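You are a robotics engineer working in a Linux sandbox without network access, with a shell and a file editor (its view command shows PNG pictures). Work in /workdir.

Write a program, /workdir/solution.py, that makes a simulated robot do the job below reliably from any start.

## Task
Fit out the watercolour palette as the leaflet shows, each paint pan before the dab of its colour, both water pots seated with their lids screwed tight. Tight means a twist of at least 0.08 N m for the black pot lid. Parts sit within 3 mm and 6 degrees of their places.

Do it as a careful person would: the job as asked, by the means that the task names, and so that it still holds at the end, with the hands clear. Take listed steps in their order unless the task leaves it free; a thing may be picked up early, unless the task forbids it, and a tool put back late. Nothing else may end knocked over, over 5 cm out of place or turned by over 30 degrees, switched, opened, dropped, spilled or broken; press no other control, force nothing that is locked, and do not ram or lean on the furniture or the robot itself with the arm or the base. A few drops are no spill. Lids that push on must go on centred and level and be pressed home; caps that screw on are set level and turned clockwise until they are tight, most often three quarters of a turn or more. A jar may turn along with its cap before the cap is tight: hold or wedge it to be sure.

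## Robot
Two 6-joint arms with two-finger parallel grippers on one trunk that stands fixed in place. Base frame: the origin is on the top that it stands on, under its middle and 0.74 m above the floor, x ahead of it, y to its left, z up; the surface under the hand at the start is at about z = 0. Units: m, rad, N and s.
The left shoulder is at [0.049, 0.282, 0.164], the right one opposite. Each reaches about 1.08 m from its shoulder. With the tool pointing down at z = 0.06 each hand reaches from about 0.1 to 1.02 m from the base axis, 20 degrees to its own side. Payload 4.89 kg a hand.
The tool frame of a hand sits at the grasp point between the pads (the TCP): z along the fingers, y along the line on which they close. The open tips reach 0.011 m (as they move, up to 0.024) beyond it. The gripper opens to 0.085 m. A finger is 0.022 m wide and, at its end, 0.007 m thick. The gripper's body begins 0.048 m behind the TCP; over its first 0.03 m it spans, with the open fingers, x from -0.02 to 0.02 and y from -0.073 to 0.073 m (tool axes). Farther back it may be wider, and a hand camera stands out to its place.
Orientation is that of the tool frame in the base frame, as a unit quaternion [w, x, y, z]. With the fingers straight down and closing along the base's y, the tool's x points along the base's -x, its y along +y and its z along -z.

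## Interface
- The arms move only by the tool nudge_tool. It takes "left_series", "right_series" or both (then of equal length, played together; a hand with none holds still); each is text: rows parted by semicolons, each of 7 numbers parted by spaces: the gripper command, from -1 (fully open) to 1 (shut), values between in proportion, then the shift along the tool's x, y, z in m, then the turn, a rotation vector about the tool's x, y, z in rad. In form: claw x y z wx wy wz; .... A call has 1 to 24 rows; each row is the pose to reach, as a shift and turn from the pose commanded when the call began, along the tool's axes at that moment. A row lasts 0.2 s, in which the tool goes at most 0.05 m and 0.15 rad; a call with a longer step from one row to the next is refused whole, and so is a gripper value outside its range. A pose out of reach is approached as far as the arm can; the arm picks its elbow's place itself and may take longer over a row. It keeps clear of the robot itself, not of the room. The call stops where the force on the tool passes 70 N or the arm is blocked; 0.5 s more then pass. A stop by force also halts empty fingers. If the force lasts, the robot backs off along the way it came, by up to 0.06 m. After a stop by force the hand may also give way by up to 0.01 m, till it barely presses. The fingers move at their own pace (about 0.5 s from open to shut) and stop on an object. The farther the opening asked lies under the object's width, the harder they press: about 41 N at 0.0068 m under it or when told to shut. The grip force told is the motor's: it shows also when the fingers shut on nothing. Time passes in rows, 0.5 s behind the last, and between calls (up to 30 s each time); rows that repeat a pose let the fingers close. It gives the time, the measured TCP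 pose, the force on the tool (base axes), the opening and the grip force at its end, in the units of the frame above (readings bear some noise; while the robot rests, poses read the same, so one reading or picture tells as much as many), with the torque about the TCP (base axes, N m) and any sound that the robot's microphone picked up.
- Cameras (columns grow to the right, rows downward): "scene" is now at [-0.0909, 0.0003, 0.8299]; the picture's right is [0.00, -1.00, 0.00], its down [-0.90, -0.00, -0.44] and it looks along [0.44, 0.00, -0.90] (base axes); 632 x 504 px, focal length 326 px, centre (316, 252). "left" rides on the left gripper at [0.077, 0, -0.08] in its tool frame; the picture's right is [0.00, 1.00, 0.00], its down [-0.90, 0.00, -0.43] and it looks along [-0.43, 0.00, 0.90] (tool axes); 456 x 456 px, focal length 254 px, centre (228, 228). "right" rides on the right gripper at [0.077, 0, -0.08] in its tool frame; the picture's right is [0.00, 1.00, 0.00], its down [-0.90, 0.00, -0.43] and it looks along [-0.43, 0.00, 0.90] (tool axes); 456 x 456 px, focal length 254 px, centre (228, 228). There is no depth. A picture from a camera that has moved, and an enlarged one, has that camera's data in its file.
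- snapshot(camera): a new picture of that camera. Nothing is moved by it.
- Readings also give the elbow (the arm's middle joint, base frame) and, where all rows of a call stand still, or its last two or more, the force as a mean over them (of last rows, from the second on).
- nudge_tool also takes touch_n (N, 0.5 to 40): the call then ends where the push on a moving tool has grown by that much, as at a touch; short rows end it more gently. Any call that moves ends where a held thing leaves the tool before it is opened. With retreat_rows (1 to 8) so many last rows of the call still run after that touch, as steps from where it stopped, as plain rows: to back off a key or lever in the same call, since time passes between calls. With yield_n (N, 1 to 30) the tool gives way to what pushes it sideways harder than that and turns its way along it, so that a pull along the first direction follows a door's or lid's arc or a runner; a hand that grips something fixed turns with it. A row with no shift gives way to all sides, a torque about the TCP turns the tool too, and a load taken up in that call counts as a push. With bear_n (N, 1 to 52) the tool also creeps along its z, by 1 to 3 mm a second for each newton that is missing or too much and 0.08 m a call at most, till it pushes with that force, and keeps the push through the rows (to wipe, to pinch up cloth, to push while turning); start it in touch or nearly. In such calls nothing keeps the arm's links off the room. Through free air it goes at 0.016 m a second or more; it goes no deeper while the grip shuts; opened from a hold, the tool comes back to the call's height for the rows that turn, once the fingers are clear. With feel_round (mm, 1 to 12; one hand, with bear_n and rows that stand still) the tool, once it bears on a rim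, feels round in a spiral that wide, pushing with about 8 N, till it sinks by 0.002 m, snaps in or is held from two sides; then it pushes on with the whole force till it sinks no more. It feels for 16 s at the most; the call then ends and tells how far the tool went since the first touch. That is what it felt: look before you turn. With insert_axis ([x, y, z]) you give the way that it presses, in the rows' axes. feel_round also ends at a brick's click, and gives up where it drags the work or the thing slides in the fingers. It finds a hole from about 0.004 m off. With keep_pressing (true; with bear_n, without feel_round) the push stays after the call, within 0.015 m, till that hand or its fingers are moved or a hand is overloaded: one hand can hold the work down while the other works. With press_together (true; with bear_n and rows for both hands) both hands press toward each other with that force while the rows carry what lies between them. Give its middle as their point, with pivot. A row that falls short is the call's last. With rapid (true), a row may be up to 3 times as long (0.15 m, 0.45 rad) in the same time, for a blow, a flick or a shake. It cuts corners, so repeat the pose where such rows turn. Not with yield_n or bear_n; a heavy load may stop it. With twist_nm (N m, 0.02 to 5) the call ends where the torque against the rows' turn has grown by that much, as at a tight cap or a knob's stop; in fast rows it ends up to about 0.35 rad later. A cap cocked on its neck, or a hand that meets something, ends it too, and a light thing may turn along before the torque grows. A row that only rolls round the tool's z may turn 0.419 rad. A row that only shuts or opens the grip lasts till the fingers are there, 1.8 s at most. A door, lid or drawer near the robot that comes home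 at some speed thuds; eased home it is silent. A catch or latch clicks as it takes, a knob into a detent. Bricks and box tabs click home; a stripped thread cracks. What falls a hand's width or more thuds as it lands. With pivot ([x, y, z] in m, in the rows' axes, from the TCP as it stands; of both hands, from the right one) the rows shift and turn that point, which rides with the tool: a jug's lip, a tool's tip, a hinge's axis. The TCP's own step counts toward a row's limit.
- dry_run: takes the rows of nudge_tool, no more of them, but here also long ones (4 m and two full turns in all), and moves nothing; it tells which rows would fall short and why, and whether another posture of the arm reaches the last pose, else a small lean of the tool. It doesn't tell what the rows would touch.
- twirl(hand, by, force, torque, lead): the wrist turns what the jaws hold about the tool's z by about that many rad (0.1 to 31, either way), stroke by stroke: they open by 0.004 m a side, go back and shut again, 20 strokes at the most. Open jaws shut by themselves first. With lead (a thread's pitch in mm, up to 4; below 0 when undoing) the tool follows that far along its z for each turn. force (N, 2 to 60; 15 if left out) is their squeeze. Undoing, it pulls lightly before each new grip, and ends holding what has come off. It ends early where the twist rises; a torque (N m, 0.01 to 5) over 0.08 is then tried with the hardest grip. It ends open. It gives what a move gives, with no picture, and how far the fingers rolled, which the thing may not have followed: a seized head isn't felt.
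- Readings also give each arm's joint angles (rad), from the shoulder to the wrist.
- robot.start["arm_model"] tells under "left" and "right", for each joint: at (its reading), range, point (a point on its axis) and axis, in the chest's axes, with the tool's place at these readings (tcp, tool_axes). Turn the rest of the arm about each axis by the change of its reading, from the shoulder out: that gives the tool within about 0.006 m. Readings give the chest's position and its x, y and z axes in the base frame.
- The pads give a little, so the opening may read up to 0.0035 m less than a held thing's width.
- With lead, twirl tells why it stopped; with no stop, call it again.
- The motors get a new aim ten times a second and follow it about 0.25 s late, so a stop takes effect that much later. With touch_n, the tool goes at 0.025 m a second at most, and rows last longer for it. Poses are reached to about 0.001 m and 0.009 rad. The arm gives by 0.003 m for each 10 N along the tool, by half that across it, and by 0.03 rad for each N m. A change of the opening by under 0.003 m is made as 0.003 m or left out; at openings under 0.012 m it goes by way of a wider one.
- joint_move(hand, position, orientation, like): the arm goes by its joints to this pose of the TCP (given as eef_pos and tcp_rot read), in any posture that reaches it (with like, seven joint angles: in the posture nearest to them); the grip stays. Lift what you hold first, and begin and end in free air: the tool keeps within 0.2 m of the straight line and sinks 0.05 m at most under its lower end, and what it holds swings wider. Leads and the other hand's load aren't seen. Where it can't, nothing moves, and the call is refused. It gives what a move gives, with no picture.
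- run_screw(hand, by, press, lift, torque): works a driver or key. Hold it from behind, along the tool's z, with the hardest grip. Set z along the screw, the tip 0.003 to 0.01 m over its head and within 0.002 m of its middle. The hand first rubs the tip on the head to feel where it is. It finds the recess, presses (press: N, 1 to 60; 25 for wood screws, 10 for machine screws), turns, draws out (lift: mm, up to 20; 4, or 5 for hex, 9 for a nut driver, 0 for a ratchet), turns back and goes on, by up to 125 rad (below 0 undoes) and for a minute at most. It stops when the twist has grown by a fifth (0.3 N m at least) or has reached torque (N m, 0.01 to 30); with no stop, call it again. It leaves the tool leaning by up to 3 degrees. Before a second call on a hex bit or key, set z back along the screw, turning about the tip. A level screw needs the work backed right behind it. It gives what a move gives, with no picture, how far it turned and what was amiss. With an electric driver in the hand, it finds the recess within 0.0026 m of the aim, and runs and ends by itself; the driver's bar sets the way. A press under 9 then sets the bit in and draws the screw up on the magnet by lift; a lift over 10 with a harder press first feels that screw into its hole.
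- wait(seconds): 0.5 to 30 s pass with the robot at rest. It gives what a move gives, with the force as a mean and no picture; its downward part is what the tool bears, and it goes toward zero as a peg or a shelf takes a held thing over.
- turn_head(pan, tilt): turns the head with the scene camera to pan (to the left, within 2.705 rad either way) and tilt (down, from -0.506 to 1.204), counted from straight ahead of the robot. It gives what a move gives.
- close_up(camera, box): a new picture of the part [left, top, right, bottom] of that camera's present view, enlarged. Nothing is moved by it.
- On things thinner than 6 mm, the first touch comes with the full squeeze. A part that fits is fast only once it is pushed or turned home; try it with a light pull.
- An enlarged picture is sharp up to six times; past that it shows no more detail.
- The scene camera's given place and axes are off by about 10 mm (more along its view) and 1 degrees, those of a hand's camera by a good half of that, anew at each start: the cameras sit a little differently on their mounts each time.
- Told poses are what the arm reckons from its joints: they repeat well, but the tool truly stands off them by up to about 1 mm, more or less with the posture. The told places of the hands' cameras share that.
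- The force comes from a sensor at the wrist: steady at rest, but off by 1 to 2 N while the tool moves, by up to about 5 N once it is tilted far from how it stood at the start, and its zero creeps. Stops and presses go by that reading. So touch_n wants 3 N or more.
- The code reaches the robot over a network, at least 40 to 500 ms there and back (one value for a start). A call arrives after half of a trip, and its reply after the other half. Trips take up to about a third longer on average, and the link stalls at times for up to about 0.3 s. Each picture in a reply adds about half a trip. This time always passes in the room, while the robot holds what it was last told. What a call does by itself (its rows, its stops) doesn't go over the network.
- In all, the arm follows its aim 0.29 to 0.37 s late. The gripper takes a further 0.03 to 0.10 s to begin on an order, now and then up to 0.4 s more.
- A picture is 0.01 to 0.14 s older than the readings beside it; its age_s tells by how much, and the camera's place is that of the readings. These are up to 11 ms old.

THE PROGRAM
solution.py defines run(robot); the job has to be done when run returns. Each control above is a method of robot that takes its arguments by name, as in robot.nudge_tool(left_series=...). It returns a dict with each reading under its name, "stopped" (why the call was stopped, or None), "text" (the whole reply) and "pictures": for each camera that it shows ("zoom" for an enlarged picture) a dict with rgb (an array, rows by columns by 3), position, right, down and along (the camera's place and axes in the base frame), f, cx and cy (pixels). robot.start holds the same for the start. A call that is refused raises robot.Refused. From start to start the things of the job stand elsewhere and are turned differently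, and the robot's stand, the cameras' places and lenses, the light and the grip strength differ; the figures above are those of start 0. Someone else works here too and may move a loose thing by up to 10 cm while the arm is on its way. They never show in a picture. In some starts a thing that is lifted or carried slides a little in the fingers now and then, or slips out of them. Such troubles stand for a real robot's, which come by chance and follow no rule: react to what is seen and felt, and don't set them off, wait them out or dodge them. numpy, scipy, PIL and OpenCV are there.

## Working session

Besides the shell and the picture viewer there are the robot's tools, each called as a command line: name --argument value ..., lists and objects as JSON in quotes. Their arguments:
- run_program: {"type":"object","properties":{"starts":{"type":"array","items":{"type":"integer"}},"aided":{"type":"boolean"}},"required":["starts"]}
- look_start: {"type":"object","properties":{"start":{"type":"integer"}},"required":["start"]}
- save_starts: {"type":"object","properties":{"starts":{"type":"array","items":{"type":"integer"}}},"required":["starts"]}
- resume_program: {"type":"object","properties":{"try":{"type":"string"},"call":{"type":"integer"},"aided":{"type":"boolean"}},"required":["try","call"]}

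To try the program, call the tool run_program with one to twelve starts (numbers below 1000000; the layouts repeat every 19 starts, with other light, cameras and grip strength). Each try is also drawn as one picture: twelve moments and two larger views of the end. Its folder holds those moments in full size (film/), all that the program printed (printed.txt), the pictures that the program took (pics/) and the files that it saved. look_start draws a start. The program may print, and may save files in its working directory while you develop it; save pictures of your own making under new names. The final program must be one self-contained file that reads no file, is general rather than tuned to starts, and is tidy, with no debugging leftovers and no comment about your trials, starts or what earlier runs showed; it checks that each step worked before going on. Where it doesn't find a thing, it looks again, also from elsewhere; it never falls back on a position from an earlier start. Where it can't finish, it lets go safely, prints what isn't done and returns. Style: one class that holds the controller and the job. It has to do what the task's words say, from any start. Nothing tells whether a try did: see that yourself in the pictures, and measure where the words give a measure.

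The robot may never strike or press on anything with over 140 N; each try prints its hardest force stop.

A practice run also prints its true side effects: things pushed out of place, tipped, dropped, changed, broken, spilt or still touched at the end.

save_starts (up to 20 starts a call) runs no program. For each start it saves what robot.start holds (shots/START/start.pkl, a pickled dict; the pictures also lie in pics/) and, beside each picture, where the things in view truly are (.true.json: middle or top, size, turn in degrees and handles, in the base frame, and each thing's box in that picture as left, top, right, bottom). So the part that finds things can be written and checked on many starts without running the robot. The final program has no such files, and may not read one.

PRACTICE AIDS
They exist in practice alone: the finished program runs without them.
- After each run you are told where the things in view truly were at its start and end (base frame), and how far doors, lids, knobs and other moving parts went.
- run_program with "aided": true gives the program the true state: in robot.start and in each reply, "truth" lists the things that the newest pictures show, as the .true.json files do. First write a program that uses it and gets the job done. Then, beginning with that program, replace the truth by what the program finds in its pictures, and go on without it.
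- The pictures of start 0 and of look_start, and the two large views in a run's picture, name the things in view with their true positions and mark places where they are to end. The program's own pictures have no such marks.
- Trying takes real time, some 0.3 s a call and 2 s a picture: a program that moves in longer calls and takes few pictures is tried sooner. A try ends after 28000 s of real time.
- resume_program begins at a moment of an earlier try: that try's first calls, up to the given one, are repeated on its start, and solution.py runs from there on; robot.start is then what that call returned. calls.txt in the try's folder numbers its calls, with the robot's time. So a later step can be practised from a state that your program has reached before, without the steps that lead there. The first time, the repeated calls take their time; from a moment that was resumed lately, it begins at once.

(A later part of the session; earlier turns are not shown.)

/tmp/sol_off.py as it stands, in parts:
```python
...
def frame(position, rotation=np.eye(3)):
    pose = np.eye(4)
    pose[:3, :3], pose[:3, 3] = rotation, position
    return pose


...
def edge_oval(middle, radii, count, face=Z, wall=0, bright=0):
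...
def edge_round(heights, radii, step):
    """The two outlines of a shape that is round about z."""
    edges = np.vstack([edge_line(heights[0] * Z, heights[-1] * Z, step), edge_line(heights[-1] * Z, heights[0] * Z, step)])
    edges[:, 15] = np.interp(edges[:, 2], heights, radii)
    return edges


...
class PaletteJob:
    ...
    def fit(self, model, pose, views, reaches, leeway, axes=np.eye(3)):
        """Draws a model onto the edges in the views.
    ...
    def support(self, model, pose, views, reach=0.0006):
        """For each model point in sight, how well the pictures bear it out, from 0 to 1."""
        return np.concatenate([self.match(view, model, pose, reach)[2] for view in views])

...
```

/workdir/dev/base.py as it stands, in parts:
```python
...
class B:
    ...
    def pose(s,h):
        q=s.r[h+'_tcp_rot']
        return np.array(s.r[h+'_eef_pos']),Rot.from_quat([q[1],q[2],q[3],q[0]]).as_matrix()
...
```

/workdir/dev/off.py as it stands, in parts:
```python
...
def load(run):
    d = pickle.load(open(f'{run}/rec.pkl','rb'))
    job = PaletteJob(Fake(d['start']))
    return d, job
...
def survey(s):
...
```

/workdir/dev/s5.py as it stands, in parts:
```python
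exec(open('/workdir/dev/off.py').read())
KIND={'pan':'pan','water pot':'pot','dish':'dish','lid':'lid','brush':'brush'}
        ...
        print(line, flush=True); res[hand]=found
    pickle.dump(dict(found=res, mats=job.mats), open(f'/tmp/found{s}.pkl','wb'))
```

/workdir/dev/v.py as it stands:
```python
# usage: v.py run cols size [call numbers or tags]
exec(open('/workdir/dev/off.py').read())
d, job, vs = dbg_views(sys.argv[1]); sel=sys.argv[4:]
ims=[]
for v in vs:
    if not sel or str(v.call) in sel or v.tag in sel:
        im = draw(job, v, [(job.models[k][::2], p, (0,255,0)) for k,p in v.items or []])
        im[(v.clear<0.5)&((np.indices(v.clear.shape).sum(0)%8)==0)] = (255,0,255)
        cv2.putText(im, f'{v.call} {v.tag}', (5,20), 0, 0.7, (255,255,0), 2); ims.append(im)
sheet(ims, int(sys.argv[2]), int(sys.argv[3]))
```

View /workdir/start0/pics/000_scene.png

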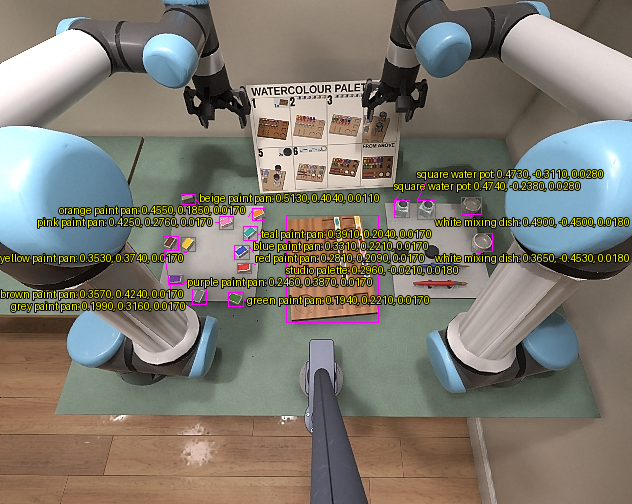

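```bash
cd /workdir && export OMP_NUM_THREADS=1 OPENBLAS_NUM_THREADS=1 && python dev/v.py runs/011_start0 2 600 109 113 121 131 && sed -n 118,132p runs/011_start0/calls.txt && python - <<'E'
import pickle
d=pickle.load(open('runs/011_start0/rec.pkl','rb'))
for i in (123,124,126):
    n,kw,r=d['log'][i]; print(n,kw if n!='nudge_tool' else '', '\n'.join(l for l in r['text'].split('\n') if not l.startswith('left')))
E
```

```text
118 131.3 s dry_run
119 133.9 s nudge_tool
120 135.0 s wait
121 135.2 s close_up
122 135.4 s snapshot
123 136.6 s nudge_tool
124 139.4 s nudge_tool
125 156.4 s twirl
126 173.7 s twirl
127 197.8 s twirl
128 199.2 s nudge_tool
129 201.0 s nudge_tool
130 202.1 s wait
131 202.3 s close_up
132 202.5 s dry_run
nudge_tool  t: 139.4
right_eef_pos: [0.1925, -0.1058, 0.0698]
right_tcp_rot: [0.004, -0.426, 0.905, 0.003]
right_force: [-0.4, 0.9, 0.7]
right_ft_torque: [-0.05, 0.02, -0.01]
right_gripper_width: 0.0371
right_grip_force: 41.1
right_joint angles: [0.766, -0.168, 0.0, 2.506, 2.347, 1.569, -0.113]
right_elbow: [0.004, -0.4639, 0.583]
right joints allow a turn about the tool's z of: [3.142, -2.793]
chest position: [0.0, -0.0001, 0.164]
chest axes: [[1.0, 0.0, 0.0], [0.0, 1.0, 0.0], [0.0, 0.0, 1.0]]
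head pan, tilt: [0.002, 1.101]
stopped in row 10 (right hand): the force on the tool changed by as much as was asked; the commanded pose now lies on the row's line, as far along as the tool got
twirl {'hand': 'right', 'by': 3.0, 'force': 20, 'torque': 0.15, 'lead': 3} t: 156.4
right_eef_pos: [0.1918, -0.1057, 0.0688]
right_tcp_rot: [0.002, 0.013, 1.0, 0.003]
right_force: [0.0, 0.7, 0.1]
right_mean force: [-0.14, 0.39, 0.0]
right_ft_torque: [-0.1, -0.02, 0.0]
right_gripper_width: 0.0551
right_grip_force: 0.0
right_joint angles: [0.768, -0.166, 0.0, 2.508, 2.349, 1.567, 0.794]
right_elbow: [0.0051, -0.4639, 0.5829]
chest position: [0.0, -0.0001, 0.164]
chest axes: [[1.0, 0.0, 0.0], [0.0, 1.0, 0.0], [0.0, 0.0, 1.0]]
head pan, tilt: [0.002, 1.101]
fingers rolled: 3.002
strokes: 3
twirl {'hand': 'right', 'by': 3.0, 'force': 20, 'torque': 0.15, 'lead': 3} t: 197.8
right_eef_pos: [0.1925, -0.1063, 0.0683]
right_tcp_rot: [0.005, 0.386, 0.922, 0.007]
right_force: [0.0, 0.5, -0.4]
right_mean force: [-0.2, 0.45, -0.28]
right_ft_torque: [-0.06, 0.0, 0.0]
right_gripper_width: 0.0548
right_grip_force: 0.0
right_joint angles: [0.77, -0.166, 0.0, 2.515, 2.367, 1.574, 1.562]
right_elbow: [0.0051, -0.464, 0.5831]
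chest position: [0.0, -0.0001, 0.164]
chest axes: [[1.0, 0.0, 0.0], [0.0, 1.0, 0.0], [0.0, 0.0, 1.0]]
head pan, tilt: [0.002, 1.101]
fingers rolled: 3.002
strokes: 3
```

View /tmp/v.png

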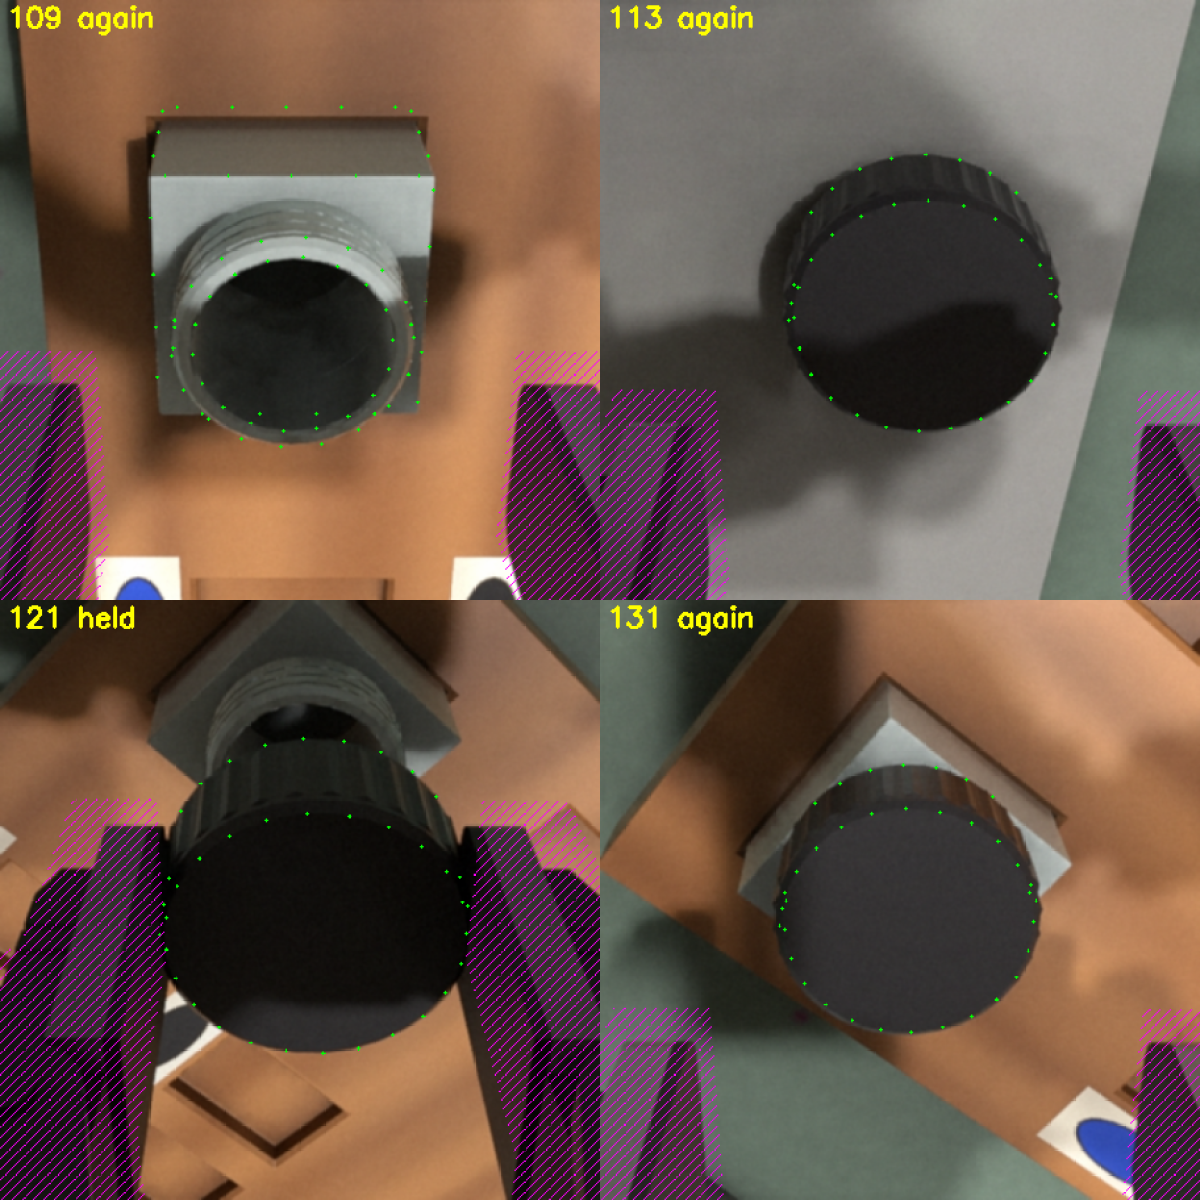

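```bash
cd /workdir && cat > solution.py <<'E'
import numpy as np
def run(robot):
    np.set_printoptions(suppress=True, precision=4, linewidth=200)
    def show(tag, r):
        extra = [l for l in r['text'].split('\n') if not l.startswith(('left','right_','chest','head','t:','right joints'))]
        print(tag, r['t'], r['right_eef_pos'], 'F', r['right_force'], 'T', r['right_ft_torque'], 'w', r['right_gripper_width'], 'j7', r['right_joint angles'][6], extra)
    def rows(claw, rolls, dz=0):
        return ';'.join(f'{claw} 0 0 {dz} 0 0 {a}' for a in rolls)
    shut = 1 - 2*0.025/0.085; opn = 1 - 2*0.046/0.085
    show('start', robot.start)
    print(robot.start.keys())
    show('bear', robot.nudge_tool(right_series=rows(shut, [0]*5), bear_n=6))
    for stroke in range(4):
        tot = 0; stop = False
        for k in range(5):
            r = robot.nudge_tool(right_series=rows(shut, [0.15,0.3,0.45,0.6,0.6]), bear_n=6, twist_nm=0.12)
            show(f's{stroke}', r); tot += 0.6
            if r['stopped']: stop = True; break
        if stop: break
        robot.nudge_tool(right_series=rows(opn, [0,0]))
        show('back', robot.nudge_tool(right_series=rows(opn, [-0.375*i for i in range(1,9)]+[-3.0])))
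        show('shut', robot.nudge_tool(right_series=rows(shut, [0,0])))
    show('wait', robot.wait(seconds=1))
    for k in range(4):
        show('more', robot.nudge_tool(right_series=rows(shut, [0.02,0.02,0.02])))
    show('open', robot.nudge_tool(right_series=rows(opn, [0,0])))
    robot.nudge_tool(right_series=rows(opn, [0,0], -0.04))
    r = robot.close_up(camera='right', box=[150,150,310,310]); print(r.get('truth'))
E
```

```text
(no output)
```

resume_program --try "011_start0" --call 124 --aided true

```text
start 0: the program ran to its end; ended at 197 s after 34 calls; force stops 0; side effects: none; picture: runs/012_start0/film.png
truly, at the start (base frame, m): studio palette middle [0.296, -0.021, 0.018], turned -174.0 degrees; yellow paint pan middle [0.353, 0.374, 0.017], turned -118.0 degrees; orange paint pan middle [0.455, 0.185, 0.017], turned 30.0 degrees; red paint pan middle [0.281, 0.209, 0.017], turned 8.0 degrees; pink paint pan middle [0.425, 0.276, 0.017], turned 28.0 degrees; purple paint pan middle [0.246, 0.387, 0.017], turned -178.0 degrees; blue paint pan middle [0.331, 0.221, 0.017], turned 43.0 degrees; teal paint pan middle [0.391, 0.204, 0.017], turned -132.0 degrees; green paint pan middle [0.194, 0.221, 0.017], turned -22.0 degrees; beige paint pan middle [0.513, 0.404, 0.011], turned 23.0 degrees; brown paint pan middle [0.357, 0.424, 0.017], turned -111.0 degrees; grey paint pan middle [0.199, 0.316, 0.017], turned -105.0 degrees; square water pot middle [0.474, -0.238, 0.028], turned -103.0 degrees; white mixing dish middle [0.49, -0.45, 0.018], turned -117.0 degrees; square water pot middle [0.473, -0.311, 0.028], turned 56.0 degrees; white mixing dish middle [0.365, -0.453, 0.018], turned -170.0 degrees
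truly, at the end (base frame, m): studio palette middle [0.297, -0.021, 0.018], turned -174.0 degrees; yellow paint pan middle [0.353, 0.374, 0.017], turned -118.0 degrees; orange paint pan middle [0.455, 0.185, 0.017], turned 30.0 degrees; red paint pan middle [0.281, 0.209, 0.017], turned 8.0 degrees; pink paint pan middle [0.425, 0.276, 0.017], turned 28.0 degrees; purple paint pan middle [0.246, 0.387, 0.017], turned -178.0 degrees; blue paint pan middle [0.331, 0.221, 0.017], turned 43.0 degrees; teal paint pan middle [0.391, 0.204, 0.017], turned -132.0 degrees; green paint pan middle [0.194, 0.221, 0.017], turned -22.0 degrees; beige paint pan middle [0.513, 0.404, 0.011], turned 23.0 degrees; brown paint pan middle [0.357, 0.424, 0.017], turned -111.0 degrees; square water pot middle [0.474, -0.238, 0.028], turned -103.0 degrees; white mixing dish middle [0.49, -0.45, 0.018], turned -117.0 degrees; square water pot middle [0.192, -0.106, 0.03], turned 94.0 degrees; red watercolour brush middle [0.238, -0.315, 0.023], turned -90.0 degrees; black pot lid middle [0.192, -0.106, 0.045], turned -78.0 degrees
0.0, 0.14] w 0.0368 j7 0.291 []
open 195.2 [0.1924, -0.1059, 0.0602] F [-0.2, 0.3, 0.5] T [-0.05, -0.03, -0.01] w 0.0461 j7 0.297 []
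[{'name': 'studio palette', 'centre': [0.297, -0.021, 0.018], 'size': [0.296, 0.22, 0.036], 'yaw': -174.0, 'tilt': 0, 'foot_top_z': [0.0, 0.036]}, {'name': 'yellow paint pan', 'centre': [0.353, 0.374, 0.017], 'size': [0.021, 0.032, 0.015], 'yaw': -118.0, 'tilt': 0, 'foot_top_z': [0.009, 0.024]}, {'name': 'orange paint pan', 'centre': [0.455, 0.185, 0.017], 'size': [0.021, 0.032, 0.015], 'yaw': 30.0, 'tilt': 0, 'foot_top_z': [0.009, 0.024]}, {'name': 'red paint pan', 'centre': [0.281, 0.209, 0.017], 'size': [0.021, 0.032, 0.015], 'yaw': 8.0, 'tilt': 0, 'foot_top_z': [0.009, 0.024]}, {'name': 'pink paint pan', 'centre': [0.425, 0.276, 0.017], 'size': [0.021, 0.032, 0.015], 'yaw': 28.0, 'tilt': 0, 'foot_top_z': [0.009, 0.024]}, {'name': 'purple paint pan', 'centre': [0.246, 0.387, 0.017], 'size': [0.021, 0.032, 0.015], 'yaw': -178.0, 'tilt': 0, 'foot_top_z': [0.009, 0.024]}, {'name': 'blue paint pan', 'centre': [0.331, 0.221, 0.017], 'size': [0.021, 0.032, 0.015], 'yaw': 43.0, 'tilt': 0, 'foot_top_z': [0.009, 0.024]}, {'name': 'teal paint pan', 'centre': [0.391, 0.204, 0.017], 'size': [0.021, 0.032, 0.015], 'yaw': -132.0, 'tilt': 0, 'foot_top_z': [0.009, 0.024]}, {'name': 'green paint pan', 'centre': [0.194, 0.221, 0.017], 'size': [0.021, 0.032, 0.015], 'yaw': -22.0, 'tilt': 0, 'foot_top_z': [0.009, 0.024]}, {'name': 'beige paint pan', 'centre': [0.513, 0.404, 0.011], 'size': [0.021, 0.032, 0.015], 'yaw': 23.0, 'tilt': 90, 'foot_top_z': [0.0, 0.021]}, {'name': 'brown paint pan', 'centre': [0.357, 0.424, 0.017], 'size': [0.021, 0.032, 0.015], 'yaw': -111.0, 'tilt': 0, 'foot_top_z': [0.009, 0.024]}, {'name': 'grey paint pan', 'centre': [0.199, 0.316, 0.017], 'size': [0.021, 0.032, 0.015], 'yaw': -105.0, 'tilt': 0, 'foot_top_z': [0.009, 0.024]}, {'name': 'square water pot', 'centre':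 [0.474, -0.238, 0.028], 'size': [0.036, 0.036, 0.038], 'yaw': -103.0, 'tilt': 0, 'foot_top_z': [0.009, 0.047]}, {'name': 'white mixing dish', 'centre': [0.49, -0.45, 0.018], 'size': [0.05, 0.05, 0.018], 'yaw': -117.0, 'tilt': 0, 'foot_top_z': [0.009, 0.027]}, {'name': 'square water pot', 'centre': [0.192, -0.106, 0.03], 'size': [0.036, 0.036, 0.038], 'yaw': 94.0, 'tilt': 0, 'foot_top_z': [0.011, 0.049]}, {'name': 'white mixing dish', 'centre': [0.365, -0.453, 0.018], 'size': [0.05, 0.05, 0.018], 'yaw': -170.0, 'tilt': 0, 'foot_top_z': [0.009, 0.027]}]
```

```bash
cd /workdir && cut -c1-330 runs/012_start0/printed.txt | head -60
```

```text
start 139.4 [0.1925, -0.1059, 0.0699] F [-0.4, 0.9, 0.7] T [-0.05, 0.02, -0.01] w 0.0371 j7 -0.113 ["stopped in row 10 (right hand): the force on the tool changed by as much as was asked; the commanded pose now lies on the row's line, as far along as the tool got"]
dict_keys(['stopped', 'text', 't', 'left_eef_pos', 'left_tcp_rot', 'left_force', 'left_ft_torque', 'left_gripper_width', 'left_grip_force', 'left_joint angles', 'left_elbow', 'right_eef_pos', 'right_tcp_rot', 'right_force', 'right_ft_torque', 'right_gripper_width', 'right_grip_force', 'right_joint angles', 'right_elbow', "right 
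bear 141.1 [0.1925, -0.1057, 0.0697] F [-1.0, -0.2, 5.8] T [-0.02, 0.06, -0.01] w 0.0371 j7 -0.113 []
s0 142.9 [0.1925, -0.1056, 0.0694] F [-1.5, -0.8, 6.4] T [0.0, -0.03, 0.01] w 0.0371 j7 0.485 []
s0 144.7 [0.1926, -0.1056, 0.0691] F [-1.6, -0.2, 6.5] T [-0.06, -0.04, 0.02] w 0.0371 j7 1.086 []
s0 146.5 [0.1926, -0.1058, 0.0689] F [-1.3, 0.5, 4.2] T [-0.18, -0.05, 0.01] w 0.0371 j7 1.684 []
s0 148.2 [0.1928, -0.1057, 0.0686] F [-1.7, 0.5, 6.3] T [-0.11, 0.01, 0.01] w 0.0371 j7 2.286 []
s0 150.0 [0.1929, -0.1059, 0.0685] F [-1.1, -0.3, 6.8] T [-0.22, 0.06, 0.01] w 0.0371 j7 2.885 []
back 154.4 [0.1926, -0.1057, 0.0663] F [-0.1, 0.4, 0.1] T [-0.06, -0.02, -0.01] w 0.0455 j7 -0.115 []
shut 155.8 [0.1926, -0.1057, 0.0664] F [-0.3, 0.5, 1.0] T [-0.03, -0.04, 0.0] w 0.0365 j7 -0.115 []
s1 157.6 [0.1927, -0.1056, 0.0661] F [-0.6, -0.1, 6.1] T [-0.12, 0.12, 0.03] w 0.0365 j7 0.489 []
s1 159.4 [0.1927, -0.1058, 0.0658] F [-1.1, -0.7, 6.2] T [-0.27, 0.04, 0.0] w 0.0365 j7 1.084 []
s1 161.2 [0.1928, -0.106, 0.0656] F [-1.2, -0.4, 6.3] T [-0.12, 0.02, 0.02] w 0.0365 j7 1.681 []
s1 163.0 [0.1927, -0.106, 0.0653] F [-0.6, -0.3, 6.0] T [-0.12, 0.1, 0.01] w 0.0365 j7 2.283 []
s1 164.7 [0.1924, -0.1059, 0.065] F [-0.7, -0.5, 6.4] T [-0.15, 0.08, 0.0] w 0.0365 j7 2.887 []
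back 169.1 [0.1928, -0.1058, 0.0632] F [0.0, 0.5, 0.1] T [-0.08, -0.01, -0.01] w 0.0455 j7 -0.117 []
shut 170.5 [0.1928, -0.1058, 0.0633] F [0.0, 0.6, 0.7] T [-0.09, 0.0, 0.0] w 0.0371 j7 -0.115 []
s2 172.3 [0.193, -0.1058, 0.063] F [-1.0, -0.5, 6.4] T [-0.12, 0.04, 0.02] w 0.0371 j7 0.487 []
s2 174.1 [0.193, -0.1058, 0.0627] F [-2.0, -0.5, 6.3] T [-0.06, -0.02, 0.02] w 0.0371 j7 1.084 []
s2 175.9 [0.1928, -0.1057, 0.0623] F [-1.8, 0.1, 6.3] T [-0.14, 0.02, -0.01] w 0.0371 j7 1.689 []
s2 177.7 [0.1928, -0.1057, 0.062] F [-1.5, 0.4, 6.2] T [-0.18, 0.08, 0.02] w 0.0371 j7 2.283 []
s2 179.4 [0.1927, -0.1057, 0.0618] F [-1.6, 0.2, 5.7] T [-0.18, 0.04, 0.03] w 0.0371 j7 2.885 []
back 183.8 [0.1926, -0.1057, 0.0603] F [-0.1, 0.6, 0.5] T [-0.08, -0.01, -0.01] w 0.0461 j7 -0.112 []
shut 185.2 [0.1926, -0.1057, 0.0604] F [0.2, 0.6, 0.8] T [-0.07, 0.03, -0.01] w 0.0368 j7 -0.112 []
s3 186.6 [0.1924, -0.106, 0.0602] F [-0.1, 0.6, 0.4] T [-0.09, 0.01, -0.14] w 0.0368 j7 0.23 ['stopped in row 4 (right hand): the torque grew by the amount asked; the commanded pose is now the measured one']
wait 188.2 [0.1924, -0.106, 0.0602] F [-0.2, 0.4, 0.6] T [-0.1, -0.02, -0.15] w 0.0368 j7 0.222 []
more 189.6 [0.1924, -0.106, 0.0602] F [0.0, 0.2, 0.5] T [-0.02, -0.01, 0.0] w 0.0368 j7 0.236 []
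more 191.0 [0.1924, -0.106, 0.0602] F [0.1, 0.5, 0.5] T [-0.07, 0.02, 0.0] w 0.0368 j7 0.253 []
more 192.4 [0.1924, -0.1059, 0.0602] F [-0.5, 0.2, 0.3] T [-0.06, -0.04, 0.15] w 0.0368 j7 0.276 []
more 193.8 [0.1924, -0.1059, 0.0602] F [0.0, 0.0, 0.4] T [-0.01, 0.0, 0.14] w 0.0368 j7 0.291 []
open 195.2 [0.1924, -0.1059, 0.0602] F [-0.2, 0.3, 0.5] T [-0.05, -0.03, -0.01] w 0.0461 j7 0.297 []
[{'name': 'studio palette', 'centre': [0.297, -0.021, 0.018], 'size': [0.296, 0.22, 0.036], 'yaw': -174.0, 'tilt': 0, 'foot_top_z': [0.0, 0.036]}, {'name': 'yellow paint pan', 'centre': [0.353, 0.374, 0.017], 'size': [0.021, 0.032, 0.015], 'yaw': -118.0, 'tilt': 0, 'foot_top_z': [0.009, 0.024]}, {'name': 'orange paint pan', 'cen
```

```bash
cd /workdir && grep -n "185.2" runs/012_start0/calls.txt; head -3 runs/012_start0/calls.txt; cat > solution.py <<'E'
import numpy as np, cv2
def run(robot):
    np.set_printoptions(suppress=True, precision=4, linewidth=200)
    def show(tag, r):
        extra = [l for l in r['text'].split('\n') if not l.startswith(('left','right_','chest','head','t:','right joints'))]
        print(tag, r['t'], r['right_eef_pos'], 'F', r['right_force'], 'T', r['right_ft_torque'], 'j7', r['right_joint angles'][6], extra)
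    def rows(claw, rolls, dz=0):
        return ';'.join(f'{claw} 0 0 {dz} 0 0 {a}' for a in rolls)
    shut = 1 - 2*0.025/0.085; opn = 1 - 2*0.046/0.085
    show('start', robot.start)
    ref = None
    def look():
        nonlocal ref
        im = robot.close_up(camera='scene', box=[280,210,386,294])['pictures']['zoom']['rgb'].astype(np.float32).mean(2)
        im = im[:220,:300]
        if ref is None: ref = im
        print('   shift px', cv2.phaseCorrelate(ref, im, cv2.createHanningWindow(im.shape[::-1], cv2.CV_32F))[0])
    look()
    for k in range(30):
        r = robot.nudge_tool(right_series=rows(shut, [0.025]*3))
        show(f'k{k}', r)
        if k % 4 == 3: look()
        if abs(r['right_ft_torque'][2]) > 0.45: break
    look()
    for k in range(10):
        r = robot.nudge_tool(right_series=rows(shut, [-0.02]*3))
        show(f'b{k}', r)
        if k % 4 == 3: look()
    show('open', robot.nudge_tool(right_series=rows(opn, [0,0])))
    robot.nudge_tool(right_series=rows(opn, [0,0], -0.04))
    look()
E
```

```text
149:149 185.2 s nudge_tool
1 2.9 s nudge_tool
2 5.5 s nudge_tool
3 6.6 s turn_head
```

resume_program --try "012_start0" --call 149 --aided false

```text
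start 0: the program ran to its end; ended at 231 s after 42 calls; force stops 0; side effects: none; picture: runs/013_start0/film.png
truly, at the start (base frame, m): studio palette middle [0.296, -0.021, 0.018], turned -174.0 degrees; yellow paint pan middle [0.353, 0.374, 0.017], turned -118.0 degrees; orange paint pan middle [0.455, 0.185, 0.017], turned 30.0 degrees; red paint pan middle [0.281, 0.209, 0.017], turned 8.0 degrees; pink paint pan middle [0.425, 0.276, 0.017], turned 28.0 degrees; purple paint pan middle [0.246, 0.387, 0.017], turned -178.0 degrees; blue paint pan middle [0.331, 0.221, 0.017], turned 43.0 degrees; teal paint pan middle [0.391, 0.204, 0.017], turned -132.0 degrees; green paint pan middle [0.194, 0.221, 0.017], turned -22.0 degrees; beige paint pan middle [0.513, 0.404, 0.011], turned 23.0 degrees; brown paint pan middle [0.357, 0.424, 0.017], turned -111.0 degrees; grey paint pan middle [0.199, 0.316, 0.017], turned -105.0 degrees; square water pot middle [0.474, -0.238, 0.028], turned -103.0 degrees; white mixing dish middle [0.49, -0.45, 0.018], turned -117.0 degrees; square water pot middle [0.473, -0.311, 0.028], turned 56.0 degrees; white mixing dish middle [0.365, -0.453, 0.018], turned -170.0 degrees
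truly, at the end (base frame, m): studio palette middle [0.297, -0.021, 0.018], turned -174.0 degrees; yellow paint pan middle [0.353, 0.374, 0.017], turned -118.0 degrees; orange paint pan middle [0.455, 0.185, 0.017], turned 30.0 degrees; red paint pan middle [0.281, 0.209, 0.017], turned 8.0 degrees; pink paint pan middle [0.425, 0.276, 0.017], turned 28.0 degrees; purple paint pan middle [0.246, 0.387, 0.017], turned -178.0 degrees; blue paint pan middle [0.331, 0.221, 0.017], turned 43.0 degrees; teal paint pan middle [0.391, 0.204, 0.017], turned -132.0 degrees; green paint pan middle [0.194, 0.221, 0.017], turned -22.0 degrees; beige paint pan middle [0.513, 0.404, 0.011], turned 23.0 degrees; brown paint pan middle [0.357, 0.424, 0.017], turned -111.0 degrees; square water pot middle [0.474, -0.238, 0.028], turned -103.0 degrees; white mixing dish middle [0.49, -0.45, 0.018], turned -117.0 degrees; square water pot middle [0.192, -0.106, 0.03], turned 97.0 degrees; red watercolour brush middle [0.238, -0.315, 0.023], turned -90.0 degrees; black pot lid middle [0.192, -0.106, 0.045], turned -72.0 degrees
.09] j7 0.082 []
   shift px (-0.027005106275169055, 0.4462158891086858)
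k8 198.2 [0.1922, -0.106, 0.0603] F [-0.3, 0.2, 0.1] T [-0.05, -0.05, 0.09] j7 0.105 []
k9 199.6 [0.1922, -0.106, 0.0602] F [0.1, 0.1, 0.1] T [-0.05, -0.01, 0.11] j7 0.129 []
k10 201.0 [0.1922, -0.1059, 0.0602] F [0.2, 0.3, 0.0] T [-0.05, 0.04, 0.12] j7 0.157 []
k11 202.3 [0.1921, -0.1059, 0.0602] F [0.3, 0.4, 0.0] T [-0.06, 0.02, 0.12] j7 0.18 []
   shift px (-0.007956778406622789, 0.4607663821152528)
k12 203.9 [0.1921, -0.1059, 0.0602] F [-0.1, 0.8, -0.2] T [-0.13, -0.01, 0.13] j7 0.206 []
k13 205.3 [0.1921, -0.1059, 0.0602] F [0.3, 0.3, 0.1] T [-0.06, 0.05, 0.13] j7 0.229 []
k14 206.7 [0.1921, -0.1059, 0.0602] F [0.3, 0.5, 0.1] T [-0.1, 0.05, 0.16] j7 0.257 []
k15 208.1 [0.1921, -0.1058, 0.0601] F [-0.2, 0.5, 0.7] T [-0.07, -0.03, 0.16] j7 0.279 []
   shift px (-0.019862371634246756, 0.43748970444549684)
k16 209.7 [0.1921, -0.1058, 0.0601] F [0.2, 0.4, 0.5] T [-0.07, 0.05, 0.14] j7 0.304 []
k17 211.0 [0.1921, -0.106, 0.0602] F [0.4, 0.3, 0.2] T [-0.08, 0.03, 0.14] j7 0.33 []
k18 212.4 [0.1921, -0.106, 0.0602] F [0.3, -0.1, 0.2] T [-0.04, 0.03, 0.29] j7 0.351 []
k19 213.8 [0.1921, -0.1059, 0.0602] F [0.4, -0.2, 0.3] T [-0.04, 0.03, 0.5] j7 0.372 []
   shift px (-0.014365059318919293, 0.44199000363188645)
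   shift px (-0.011241211596711764, 0.4546800635590955)
b0 215.6 [0.1921, -0.1059, 0.0602] F [0.4, 0.3, 0.3] T [-0.06, 0.04, 0.09] j7 0.365 []
b1 217.0 [0.1921, -0.1059, 0.0601] F [0.1, 0.3, 0.1] T [-0.03, 0.02, -0.01] j7 0.347 []
b2 218.4 [0.1921, -0.1059, 0.0601] F [0.2, 0.6, 0.3] T [-0.08, 0.05, -0.01] j7 0.328 []
b3 219.7 [0.1921, -0.1059, 0.0601] F [-0.3, 0.5, -0.1] T [-0.07, -0.04, -0.16] j7 0.307 []
   shift px (-0.007931454859289033, 0.4593386097228773)
b4 221.3 [0.1921, -0.1059, 0.0601] F [-0.1, 0.4, 0.2] T [-0.05, 0.02, -0.15] j7 0.291 []
b5 222.7 [0.1921, -0.1059, 0.0602] F [-0.4, 0.6, 0.1] T [-0.08, -0.03, -0.16] j7 0.269 []
b6 224.1 [0.1921, -0.1059, 0.0602] F [0.1, 0.3, 0.1] T [-0.05, 0.03, -0.15] j7 0.253 []
b7 225.5 [0.1921, -0.1059, 0.0602] F [-0.1, 1.1, 0.7] T [-0.15, 0.0, -0.15] j7 0.232 []
   shift px (-0.009972876462313707, 0.43923677963184105)
b8 227.1 [0.1921, -0.1059, 0.0602] F [-0.2, 0.4, 0.4] T [-0.07, 0.01, -0.15] j7 0.209 []
b9 228.5 [0.1921, -0.1059, 0.0602] F [0.2, 0.4, 0.1] T [-0.06, 0.05, -0.15] j7 0.194 []
open 229.9 [0.1922, -0.1059, 0.0602] F [0.3, 0.4, -0.1] T [-0.07, 0.04, -0.01] j7 0.185 []
   shift px (-0.08877417839829604, 0.4457532631002863)
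```

```bash
cd /workdir && cut -c1-230 runs/013_start0/printed.txt | head -70
```

```text
start 185.2 [0.1924, -0.1056, 0.0603] F [0.2, 0.6, 0.8] T [-0.07, 0.03, -0.01] j7 -0.112 []
   shift px (0.0, 0.5)
k0 186.8 [0.1923, -0.1058, 0.0603] F [-0.3, -0.9, 0.4] T [-0.06, 0.04, 0.03] j7 -0.089 []
k1 188.2 [0.1923, -0.1061, 0.0603] F [-0.3, -0.5, 0.8] T [-0.18, -0.02, 0.03] j7 -0.07 []
k2 189.5 [0.1922, -0.1061, 0.0603] F [0.2, 0.9, 0.7] T [-0.16, 0.03, 0.05] j7 -0.044 []
k3 190.9 [0.1922, -0.1061, 0.0603] F [-0.4, 0.5, 0.6] T [-0.09, -0.05, 0.06] j7 -0.019 []
   shift px (-0.028802619139611352, 0.4815438812191388)
k4 192.5 [0.1922, -0.106, 0.0603] F [-0.2, 0.9, 0.2] T [-0.13, -0.02, 0.06] j7 0.007 []
k5 193.9 [0.1922, -0.106, 0.0603] F [-0.1, 0.5, 0.0] T [-0.08, -0.01, 0.07] j7 0.033 []
k6 195.3 [0.1922, -0.106, 0.0603] F [0.0, 0.0, 0.3] T [0.0, -0.02, 0.09] j7 0.058 []
k7 196.7 [0.1922, -0.106, 0.0603] F [0.1, 0.4, 0.0] T [-0.06, 0.0, 0.09] j7 0.082 []
   shift px (-0.027005106275169055, 0.4462158891086858)
k8 198.2 [0.1922, -0.106, 0.0603] F [-0.3, 0.2, 0.1] T [-0.05, -0.05, 0.09] j7 0.105 []
k9 199.6 [0.1922, -0.106, 0.0602] F [0.1, 0.1, 0.1] T [-0.05, -0.01, 0.11] j7 0.129 []
k10 201.0 [0.1922, -0.1059, 0.0602] F [0.2, 0.3, 0.0] T [-0.05, 0.04, 0.12] j7 0.157 []
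k11 202.3 [0.1921, -0.1059, 0.0602] F [0.3, 0.4, 0.0] T [-0.06, 0.02, 0.12] j7 0.18 []
   shift px (-0.007956778406622789, 0.4607663821152528)
k12 203.9 [0.1921, -0.1059, 0.0602] F [-0.1, 0.8, -0.2] T [-0.13, -0.01, 0.13] j7 0.206 []
k13 205.3 [0.1921, -0.1059, 0.0602] F [0.3, 0.3, 0.1] T [-0.06, 0.05, 0.13] j7 0.229 []
k14 206.7 [0.1921, -0.1059, 0.0602] F [0.3, 0.5, 0.1] T [-0.1, 0.05, 0.16] j7 0.257 []
k15 208.1 [0.1921, -0.1058, 0.0601] F [-0.2, 0.5, 0.7] T [-0.07, -0.03, 0.16] j7 0.279 []
   shift px (-0.019862371634246756, 0.43748970444549684)
k16 209.7 [0.1921, -0.1058, 0.0601] F [0.2, 0.4, 0.5] T [-0.07, 0.05, 0.14] j7 0.304 []
k17 211.0 [0.1921, -0.106, 0.0602] F [0.4, 0.3, 0.2] T [-0.08, 0.03, 0.14] j7 0.33 []
k18 212.4 [0.1921, -0.106, 0.0602] F [0.3, -0.1, 0.2] T [-0.04, 0.03, 0.29] j7 0.351 []
k19 213.8 [0.1921, -0.1059, 0.0602] F [0.4, -0.2, 0.3] T [-0.04, 0.03, 0.5] j7 0.372 []
   shift px (-0.014365059318919293, 0.44199000363188645)
   shift px (-0.011241211596711764, 0.4546800635590955)
b0 215.6 [0.1921, -0.1059, 0.0602] F [0.4, 0.3, 0.3] T [-0.06, 0.04, 0.09] j7 0.365 []
b1 217.0 [0.1921, -0.1059, 0.0601] F [0.1, 0.3, 0.1] T [-0.03, 0.02, -0.01] j7 0.347 []
b2 218.4 [0.1921, -0.1059, 0.0601] F [0.2, 0.6, 0.3] T [-0.08, 0.05, -0.01] j7 0.328 []
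b3 219.7 [0.1921, -0.1059, 0.0601] F [-0.3, 0.5, -0.1] T [-0.07, -0.04, -0.16] j7 0.307 []
   shift px (-0.007931454859289033, 0.4593386097228773)
b4 221.3 [0.1921, -0.1059, 0.0601] F [-0.1, 0.4, 0.2] T [-0.05, 0.02, -0.15] j7 0.291 []
b5 222.7 [0.1921, -0.1059, 0.0602] F [-0.4, 0.6, 0.1] T [-0.08, -0.03, -0.16] j7 0.269 []
b6 224.1 [0.1921, -0.1059, 0.0602] F [0.1, 0.3, 0.1] T [-0.05, 0.03, -0.15] j7 0.253 []
b7 225.5 [0.1921, -0.1059, 0.0602] F [-0.1, 1.1, 0.7] T [-0.15, 0.0, -0.15] j7 0.232 []
   shift px (-0.009972876462313707, 0.43923677963184105)
b8 227.1 [0.1921, -0.1059, 0.0602] F [-0.2, 0.4, 0.4] T [-0.07, 0.01, -0.15] j7 0.209 []
b9 228.5 [0.1921, -0.1059, 0.0602] F [0.2, 0.4, 0.1] T [-0.06, 0.05, -0.15] j7 0.194 []
open 229.9 [0.1922, -0.1059, 0.0602] F [0.3, 0.4, -0.1] T [-0.07, 0.04, -0.01] j7 0.185 []
   shift px (-0.08877417839829604, 0.4457532631002863)
```

```bash
cd /workdir && export OMP_NUM_THREADS=1 OPENBLAS_NUM_THREADS=1 && cat dev/s9.py dev/s5.py; ls /tmp/found*.pkl | wc -l; cat > dev/l1.py <<'E'
exec(open('/workdir/dev/off.py').read())
# lid dims from level lids in survey views + close-ups
data=[]
for s in (0,1,3,4,5,7,9,10):
    job, views, truth = survey(s)
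    found = pickle.load(open(f'/tmp/found{s}.pkl','rb'))
    found = found if isinstance(found, list) else sum(found.values(), [])
    for p in found:
        if p.kind=='lid' and p.pose[2,2]>0.97 and abs(p.pose[2,3]-0.0165)<0.003:
            data.append((job, views['right'], frame((*p.pose[:2,3],0.0165))))
print(len(data))
def mk(rt, zt, rb, zb, rs):
    return [edge_oval(zt*Z, rt, 48, Z, 1), edge_oval(zb*Z, rb, 48, -Z, 1), edge_round((-0.0075,0.0065),(rs,rs),0.003)]
base=[0.0183,0.0075,0.0183,-0.0075,0.0185]
poses=[job.fit(np.vstack(mk(*base)), p, v, (0.002,0.001,0.0007), [1,1,0.001,1e-5,1e-5,1e-5]) for job,v,p in data]
print([round(p[2,3]*1000,1) for p in poses])
for i,(part,vals) in enumerate([(0,np.arange(0.0165,0.0196,0.0003)),(0,np.arange(0.0055,0.0096,0.0005)),(1,np.arange(0.017,0.0196,0.0003)),(1,np.arange(-0.009,-0.0055,0.0005)),(2,np.arange(0.0175,0.0196,0.0003))]):
    out=[]
    for val in vals:
        b=list(base); b[i]=val
        out.append(np.mean([job.support(mk(*b)[part], p, v, 0.0003).mean() for (job,v,_),p in zip(data,poses)]))
    print(i, ' '.join(f'{v*1000:.1f}:{o:.2f}' for v,o in zip(vals,out)))
E
python dev/l1.py
```

```text
import pickle, numpy as np
from scipy.optimize import linear_sum_assignment
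T,D = pickle.load(open('/tmp/TD.pkl','rb'))
names=list(T)
for mode in ('log','exp','sqrt'):
  f={'log':lambda x:x,'exp':np.exp,'sqrt':lambda x:np.exp(x/2)}[mode]
  bad=0; margins=[]; nn=0
  for s in range(19):
    t=f(np.array([T[n][s] for n in names])); d=f(np.array([D[n][s] for n in names]))
    C=((t[:,None]-d[None])**2).sum(2)
    r,c=linear_sum_assignment(C); bad+=(r!=c).sum(); nn+=(C.argmin(1)!=np.arange(12)).sum()
    M=C+C.T-np.diag(C)[:,None]-np.diag(C)[None]+np.eye(12)*9
    i,j=np.unravel_index(M.argmin(),M.shape); margins.append((round(float(M.min()/np.median(M)),3),names[i],names[j]))
  print(mode,bad,nn,sorted(margins)[:4])
for n in ('yellow','orange','red','black','grey','beige'): print(n, np.exp(np.array(T[n])).round(2).tolist())
exec(open('/workdir/dev/off.py').read())
KIND={'pan':'pan','water pot':'pot','dish':'dish','lid':'lid','brush':'brush'}
def kind_of(t): return [v for k,v in KIND.items() if k in t['name']][0]
def tilt(p): return np.degrees(angle_between(p[:3,2],Z))
for s in map(int, sys.argv[1:]):
    job, views, truth = survey(s); res={}
    for hand in SIDE:
        t0=time.time()
        m0 = job.mats[hand]
        job.mats[hand], sc = job.find_flat('mat', m0[:3,3], (0.05,0.05), span(0.5,0.035), views[hand])
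        for v in views[hand]:
            p = job.fit(job.models['mat'], job.mats[hand], [v], (0.003,0.002,0.0015,0.001), LEVEL)
            v.pose = job.mats[hand] @ inverse(p) @ v.pose
        mid = job.mats[hand][:3,3]
        found = job.find_parts(views[hand], mid, 0.22, {'pan':12} if hand=='left' else dict(pot=2,lid=2,dish=2,brush=2), [])
        line=f'{s} {hand} mat {sc:.2f} moved {np.linalg.norm(mid-m0[:3,3])*1000:.0f} n={len(found)} {time.time()-t0:.0f}s'
        for g in found:
            near = min([t for t in truth[1:] if kind_of(t)==g.kind] or [dict(centre=(9,9,9),tilt=0,name='?')], key=lambda t: np.linalg.norm(t['centre']-g.pose[:3,3]))
            e=np.linalg.norm(g.pose[:3,3]-near['centre'])*1000; g.name = near['name'] if e<20 else '?'
            if g.agreement<0.8 or g.evidence<0.24 or (e<40 and (e>2.5 or (g.kind!='brush' and abs(tilt(g.pose)-near['tilt'])>4))):
                line += f" | {g.kind} ev{g.evidence:.2f} ag{g.agreement:.2f} t{tilt(g.pose):.0f}/{near['tilt']} e{e:.1f}"
        print(line, flush=True); res[hand]=found
    pickle.dump(dict(found=res, mats=job.mats), open(f'/tmp/found{s}.pkl','wb'))
19Traceback (most recent call last):
  File "/workdir/dev/l1.py", line 7, in <module>
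    found = found if isinstance(found, list) else sum(found.values(), [])
                                                  ~~~^^^^^^^^^^^^^^^^^^^^
TypeError: can only concatenate list (not "dict") to list
```

```bash
cd /workdir && export OMP_NUM_THREADS=1 OPENBLAS_NUM_THREADS=1 && sed -i "s/    found = found if isinstance.*/    found = found['found']['right']/" dev/l1.py && python dev/l1.py; python dev/s9.py | head -3; cat dev/s8.py
```

```text
14
[np.float64(15.2), np.float64(16.5), np.float64(15.5), np.float64(16.3), np.float64(16.9), np.float64(16.8), np.float64(16.8), np.float64(17.2), np.float64(16.5), np.float64(16.0), np.float64(16.1), np.float64(16.8), np.float64(16.8), np.float64(16.2)]
0 16.5:0.26 16.8:0.48 17.1:0.63 17.4:0.72 17.7:0.78 18.0:0.76 18.3:0.74 18.6:0.73 18.9:0.56 19.2:0.38 19.5:0.29
1 5.5:0.64 6.0:0.70 6.5:0.76 7.0:0.76 7.5:0.74 8.0:0.73 8.5:0.70 9.0:0.63 9.5:0.59
2 17.0:0.40 17.3:0.41 17.6:0.60 17.9:0.78 18.2:0.82 18.5:0.77 18.8:0.48 19.1:0.23 19.4:0.18
3 -9.0:0.49 -8.5:0.63 -8.0:0.77 -7.5:0.83 -7.0:0.82 -6.5:0.81 -6.0:0.75
4 17.5:0.70 17.8:0.63 18.1:0.55 18.4:0.74 18.7:0.89 19.0:0.88 19.3:0.70
log 17 37 [(-1.739, 'brown', 'black'), (-0.359, 'red', 'beige'), (-0.343, 'orange', 'beige'), (-0.122, 'teal', 'grey')]
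exp 18 18 [(-1.127, 'brown', 'black'), (-0.5, 'red', 'beige'), (-0.474, 'orange', 'beige'), (-0.195, 'beige', 'grey')]
sqrt 17 24 [(-1.413, 'black', 'brown'), (-0.421, 'red', 'beige'), (-0.408, 'orange', 'beige'), (-0.103, 'grey', 'beige')]
exec(open('/workdir/dev/off.py').read())
names='yellow orange red pink purple blue teal green beige brown grey black'.split()
T={n:[] for n in names}; D={n:[] for n in names}; H={}
for s in range(19):
    d, job = load(RUNS[s]); job.palette=d['palette']; job.correction=d['correction']
    r = pickle.load(open(f'/tmp/found{s}.pkl','rb'))
    vs=[]
    for f in sorted(glob.glob(f'{RUNS[s]}/pics/*_left.png'))[1:5]:
        v = job.hide_fingers(job.make_view('left', [[pic(f)]])); p,sc = job.sight_palette(v); v.pose = job.palette@inverse(p)@v.pose; vs.append(v)
    for n,(x,y) in zip(names,PAN_PLACES):
        t = job.tint(vs, job.palette@frame((x,y+DAB_OFFSET,0)), grid(span(0.006,0.002), span(0.002,0.001),[0]), grid([-0.0135,0.0135],[-0.004,-0.003,0.003,0.004],[0]))
        D[n].append(t)
    for g in r['found']['left']:
        if g.tint is not None and g.name!='?': T[g.name.split()[0]].append(g.tint)
    for g in r['found']['left']+r['found']['right']: H.setdefault(g.kind+str(g.colour), []).append(g.hue)
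for n in names: print(f'{n:7s}', np.mean(T[n],0).round(2), np.std(T[n],0).round(2), len(T[n]), '| dab', np.mean(D[n],0).round(2), np.std(D[n],0).round(2))
for k in H: print(k, np.nanmin(H[k],0), np.nanmax(H[k],0))
pickle.dump((T,D), open('/tmp/TD.pkl','wb'))
```

```bash
cd /workdir && export OMP_NUM_THREADS=1 OPENBLAS_NUM_THREADS=1 && cat > dev/s9.py <<'E'
import pickle, numpy as np
from types import SimpleNamespace
from scipy.optimize import linear_sum_assignment
T,D = pickle.load(open('/tmp/TD.pkl','rb'))
names=list(D)
for n in names: print(f'{n:7s}', np.mean(T[n],0).round(2), np.std(T[n],0).round(2), len(T[n]), '| dab', np.mean(D[n],0).round(2), np.std(D[n],0).round(2))
for mode,f in dict(lin=lambda x:x, sqrt=np.sqrt, log=lambda x:np.log(x+0.15), chroma=lambda x:np.c_[np.sqrt(x)/np.sqrt(x).mean(1,keepdims=True)*0.7, np.sqrt(x).mean(1)], clip=lambda x:np.sqrt(x/np.maximum(x.max(1,keepdims=True),1))).items():
  bad=0; margins=[]; nn=0; own=[]
  for s in range(19):
    g=[p for p in pickle.load(open(f'/tmp/found{s}.pkl','rb'))['found']['left'] if p.tint is not None and p.name!='?' and p.pose[2,2]>0.7]
    idx=[names.index(p.name.split()[0]) for p in g]
    t=f(np.array([p.tint for p in g])); d=f(np.array([D[names[i]][s] for i in idx]))
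    C=((t[:,None]-d[None])**2).sum(2)
    r,c=linear_sum_assignment(C); bad+=(r!=c).sum(); nn+=(C.argmin(1)!=np.arange(len(g))).sum(); own+=list(np.sqrt(np.diag(C)))
    M=C+C.T-np.diag(C)[:,None]-np.diag(C)[None]+np.eye(len(g))*9
    i,j=np.unravel_index(M.argmin(),M.shape); margins.append((round(float(M.min()),3),names[idx[i]],names[idx[j]]))
  print(mode,bad,nn,sorted(margins)[:4], np.percentile(own,[50,90,100]).round(2))
E
python dev/s9.py
```

```text
yellow  [ 0.1  -0.04 -1.63] [0.06 0.07 0.45] 19 | dab [-0.04 -0.15 -1.57] [0.04 0.04 0.22]
orange  [ 0.05 -0.5  -1.38] [0.05 0.19 0.54] 19 | dab [-0.03 -0.6  -1.45] [0.02 0.04 0.12]
red     [-0.09 -1.25 -1.27] [0.05 0.31 0.33] 19 | dab [-0.2  -1.42 -1.42] [0.04 0.06 0.07]
pink    [ 0.06 -0.56 -0.17] [0.03 0.05 0.03] 19 | dab [-0.02 -0.69 -0.2 ] [0.05 0.08 0.06]
purple  [-0.64 -1.1  -0.24] [0.05 0.1  0.04] 19 | dab [-0.89 -1.48 -0.36] [0.07 0.12 0.07]
blue    [-1.29 -0.94 -0.14] [0.18 0.1  0.05] 19 | dab [-1.54 -1.11 -0.21] [0.21 0.13 0.07]
teal    [-1.3  -0.29 -0.27] [0.36 0.09 0.09] 19 | dab [-1.6  -0.45 -0.37] [0.2  0.08 0.08]
green   [-1.07 -0.41 -1.32] [0.1  0.06 0.18] 19 | dab [-1.22 -0.52 -1.4 ] [0.14 0.09 0.2 ]
beige   [-0.02 -0.17 -0.45] [0.03 0.06 0.16] 19 | dab [-0.11 -0.24 -0.52] [0.03 0.03 0.04]
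brown   [-0.63 -1.04 -1.26] [0.09 0.11 0.18] 19 | dab [-0.8  -1.23 -1.46] [0.1  0.13 0.23]
grey    [-0.41 -0.39 -0.35] [0.18 0.16 0.15] 19 | dab [-0.62 -0.57 -0.48] [0.12 0.11 0.11]
black   [-1.26 -1.28 -1.26] [0.33 0.33 0.32] 19 | dab [-1.63 -1.65 -1.63] [0.17 0.17 0.21]
lin 0 195 [(0.197, 'brown', 'black'), (0.212, 'yellow', 'orange'), (0.246, 'yellow', 'orange'), (0.254, 'brown', 'black')] [2.47 2.93 3.8 ]/workdir/dev/s9.py:12: RuntimeWarning: invalid value encountered in sqrt
  t=f(np.array([p.tint for p in g])); d=f(np.array([D[names[i]][s] for i in idx]))
Traceback (most recent call last):
  File "/workdir/dev/s9.py", line 14, in <module>
    r,c=linear_sum_assignment(C); bad+=(r!=c).sum(); nn+=(C.argmin(1)!=np.arange(len(g))).sum(); own+=list(np.sqrt(np.diag(C)))
        ~~~~~~~~~~~~~~~~~~~~~^^^
ValueError: matrix contains invalid numeric entries
```

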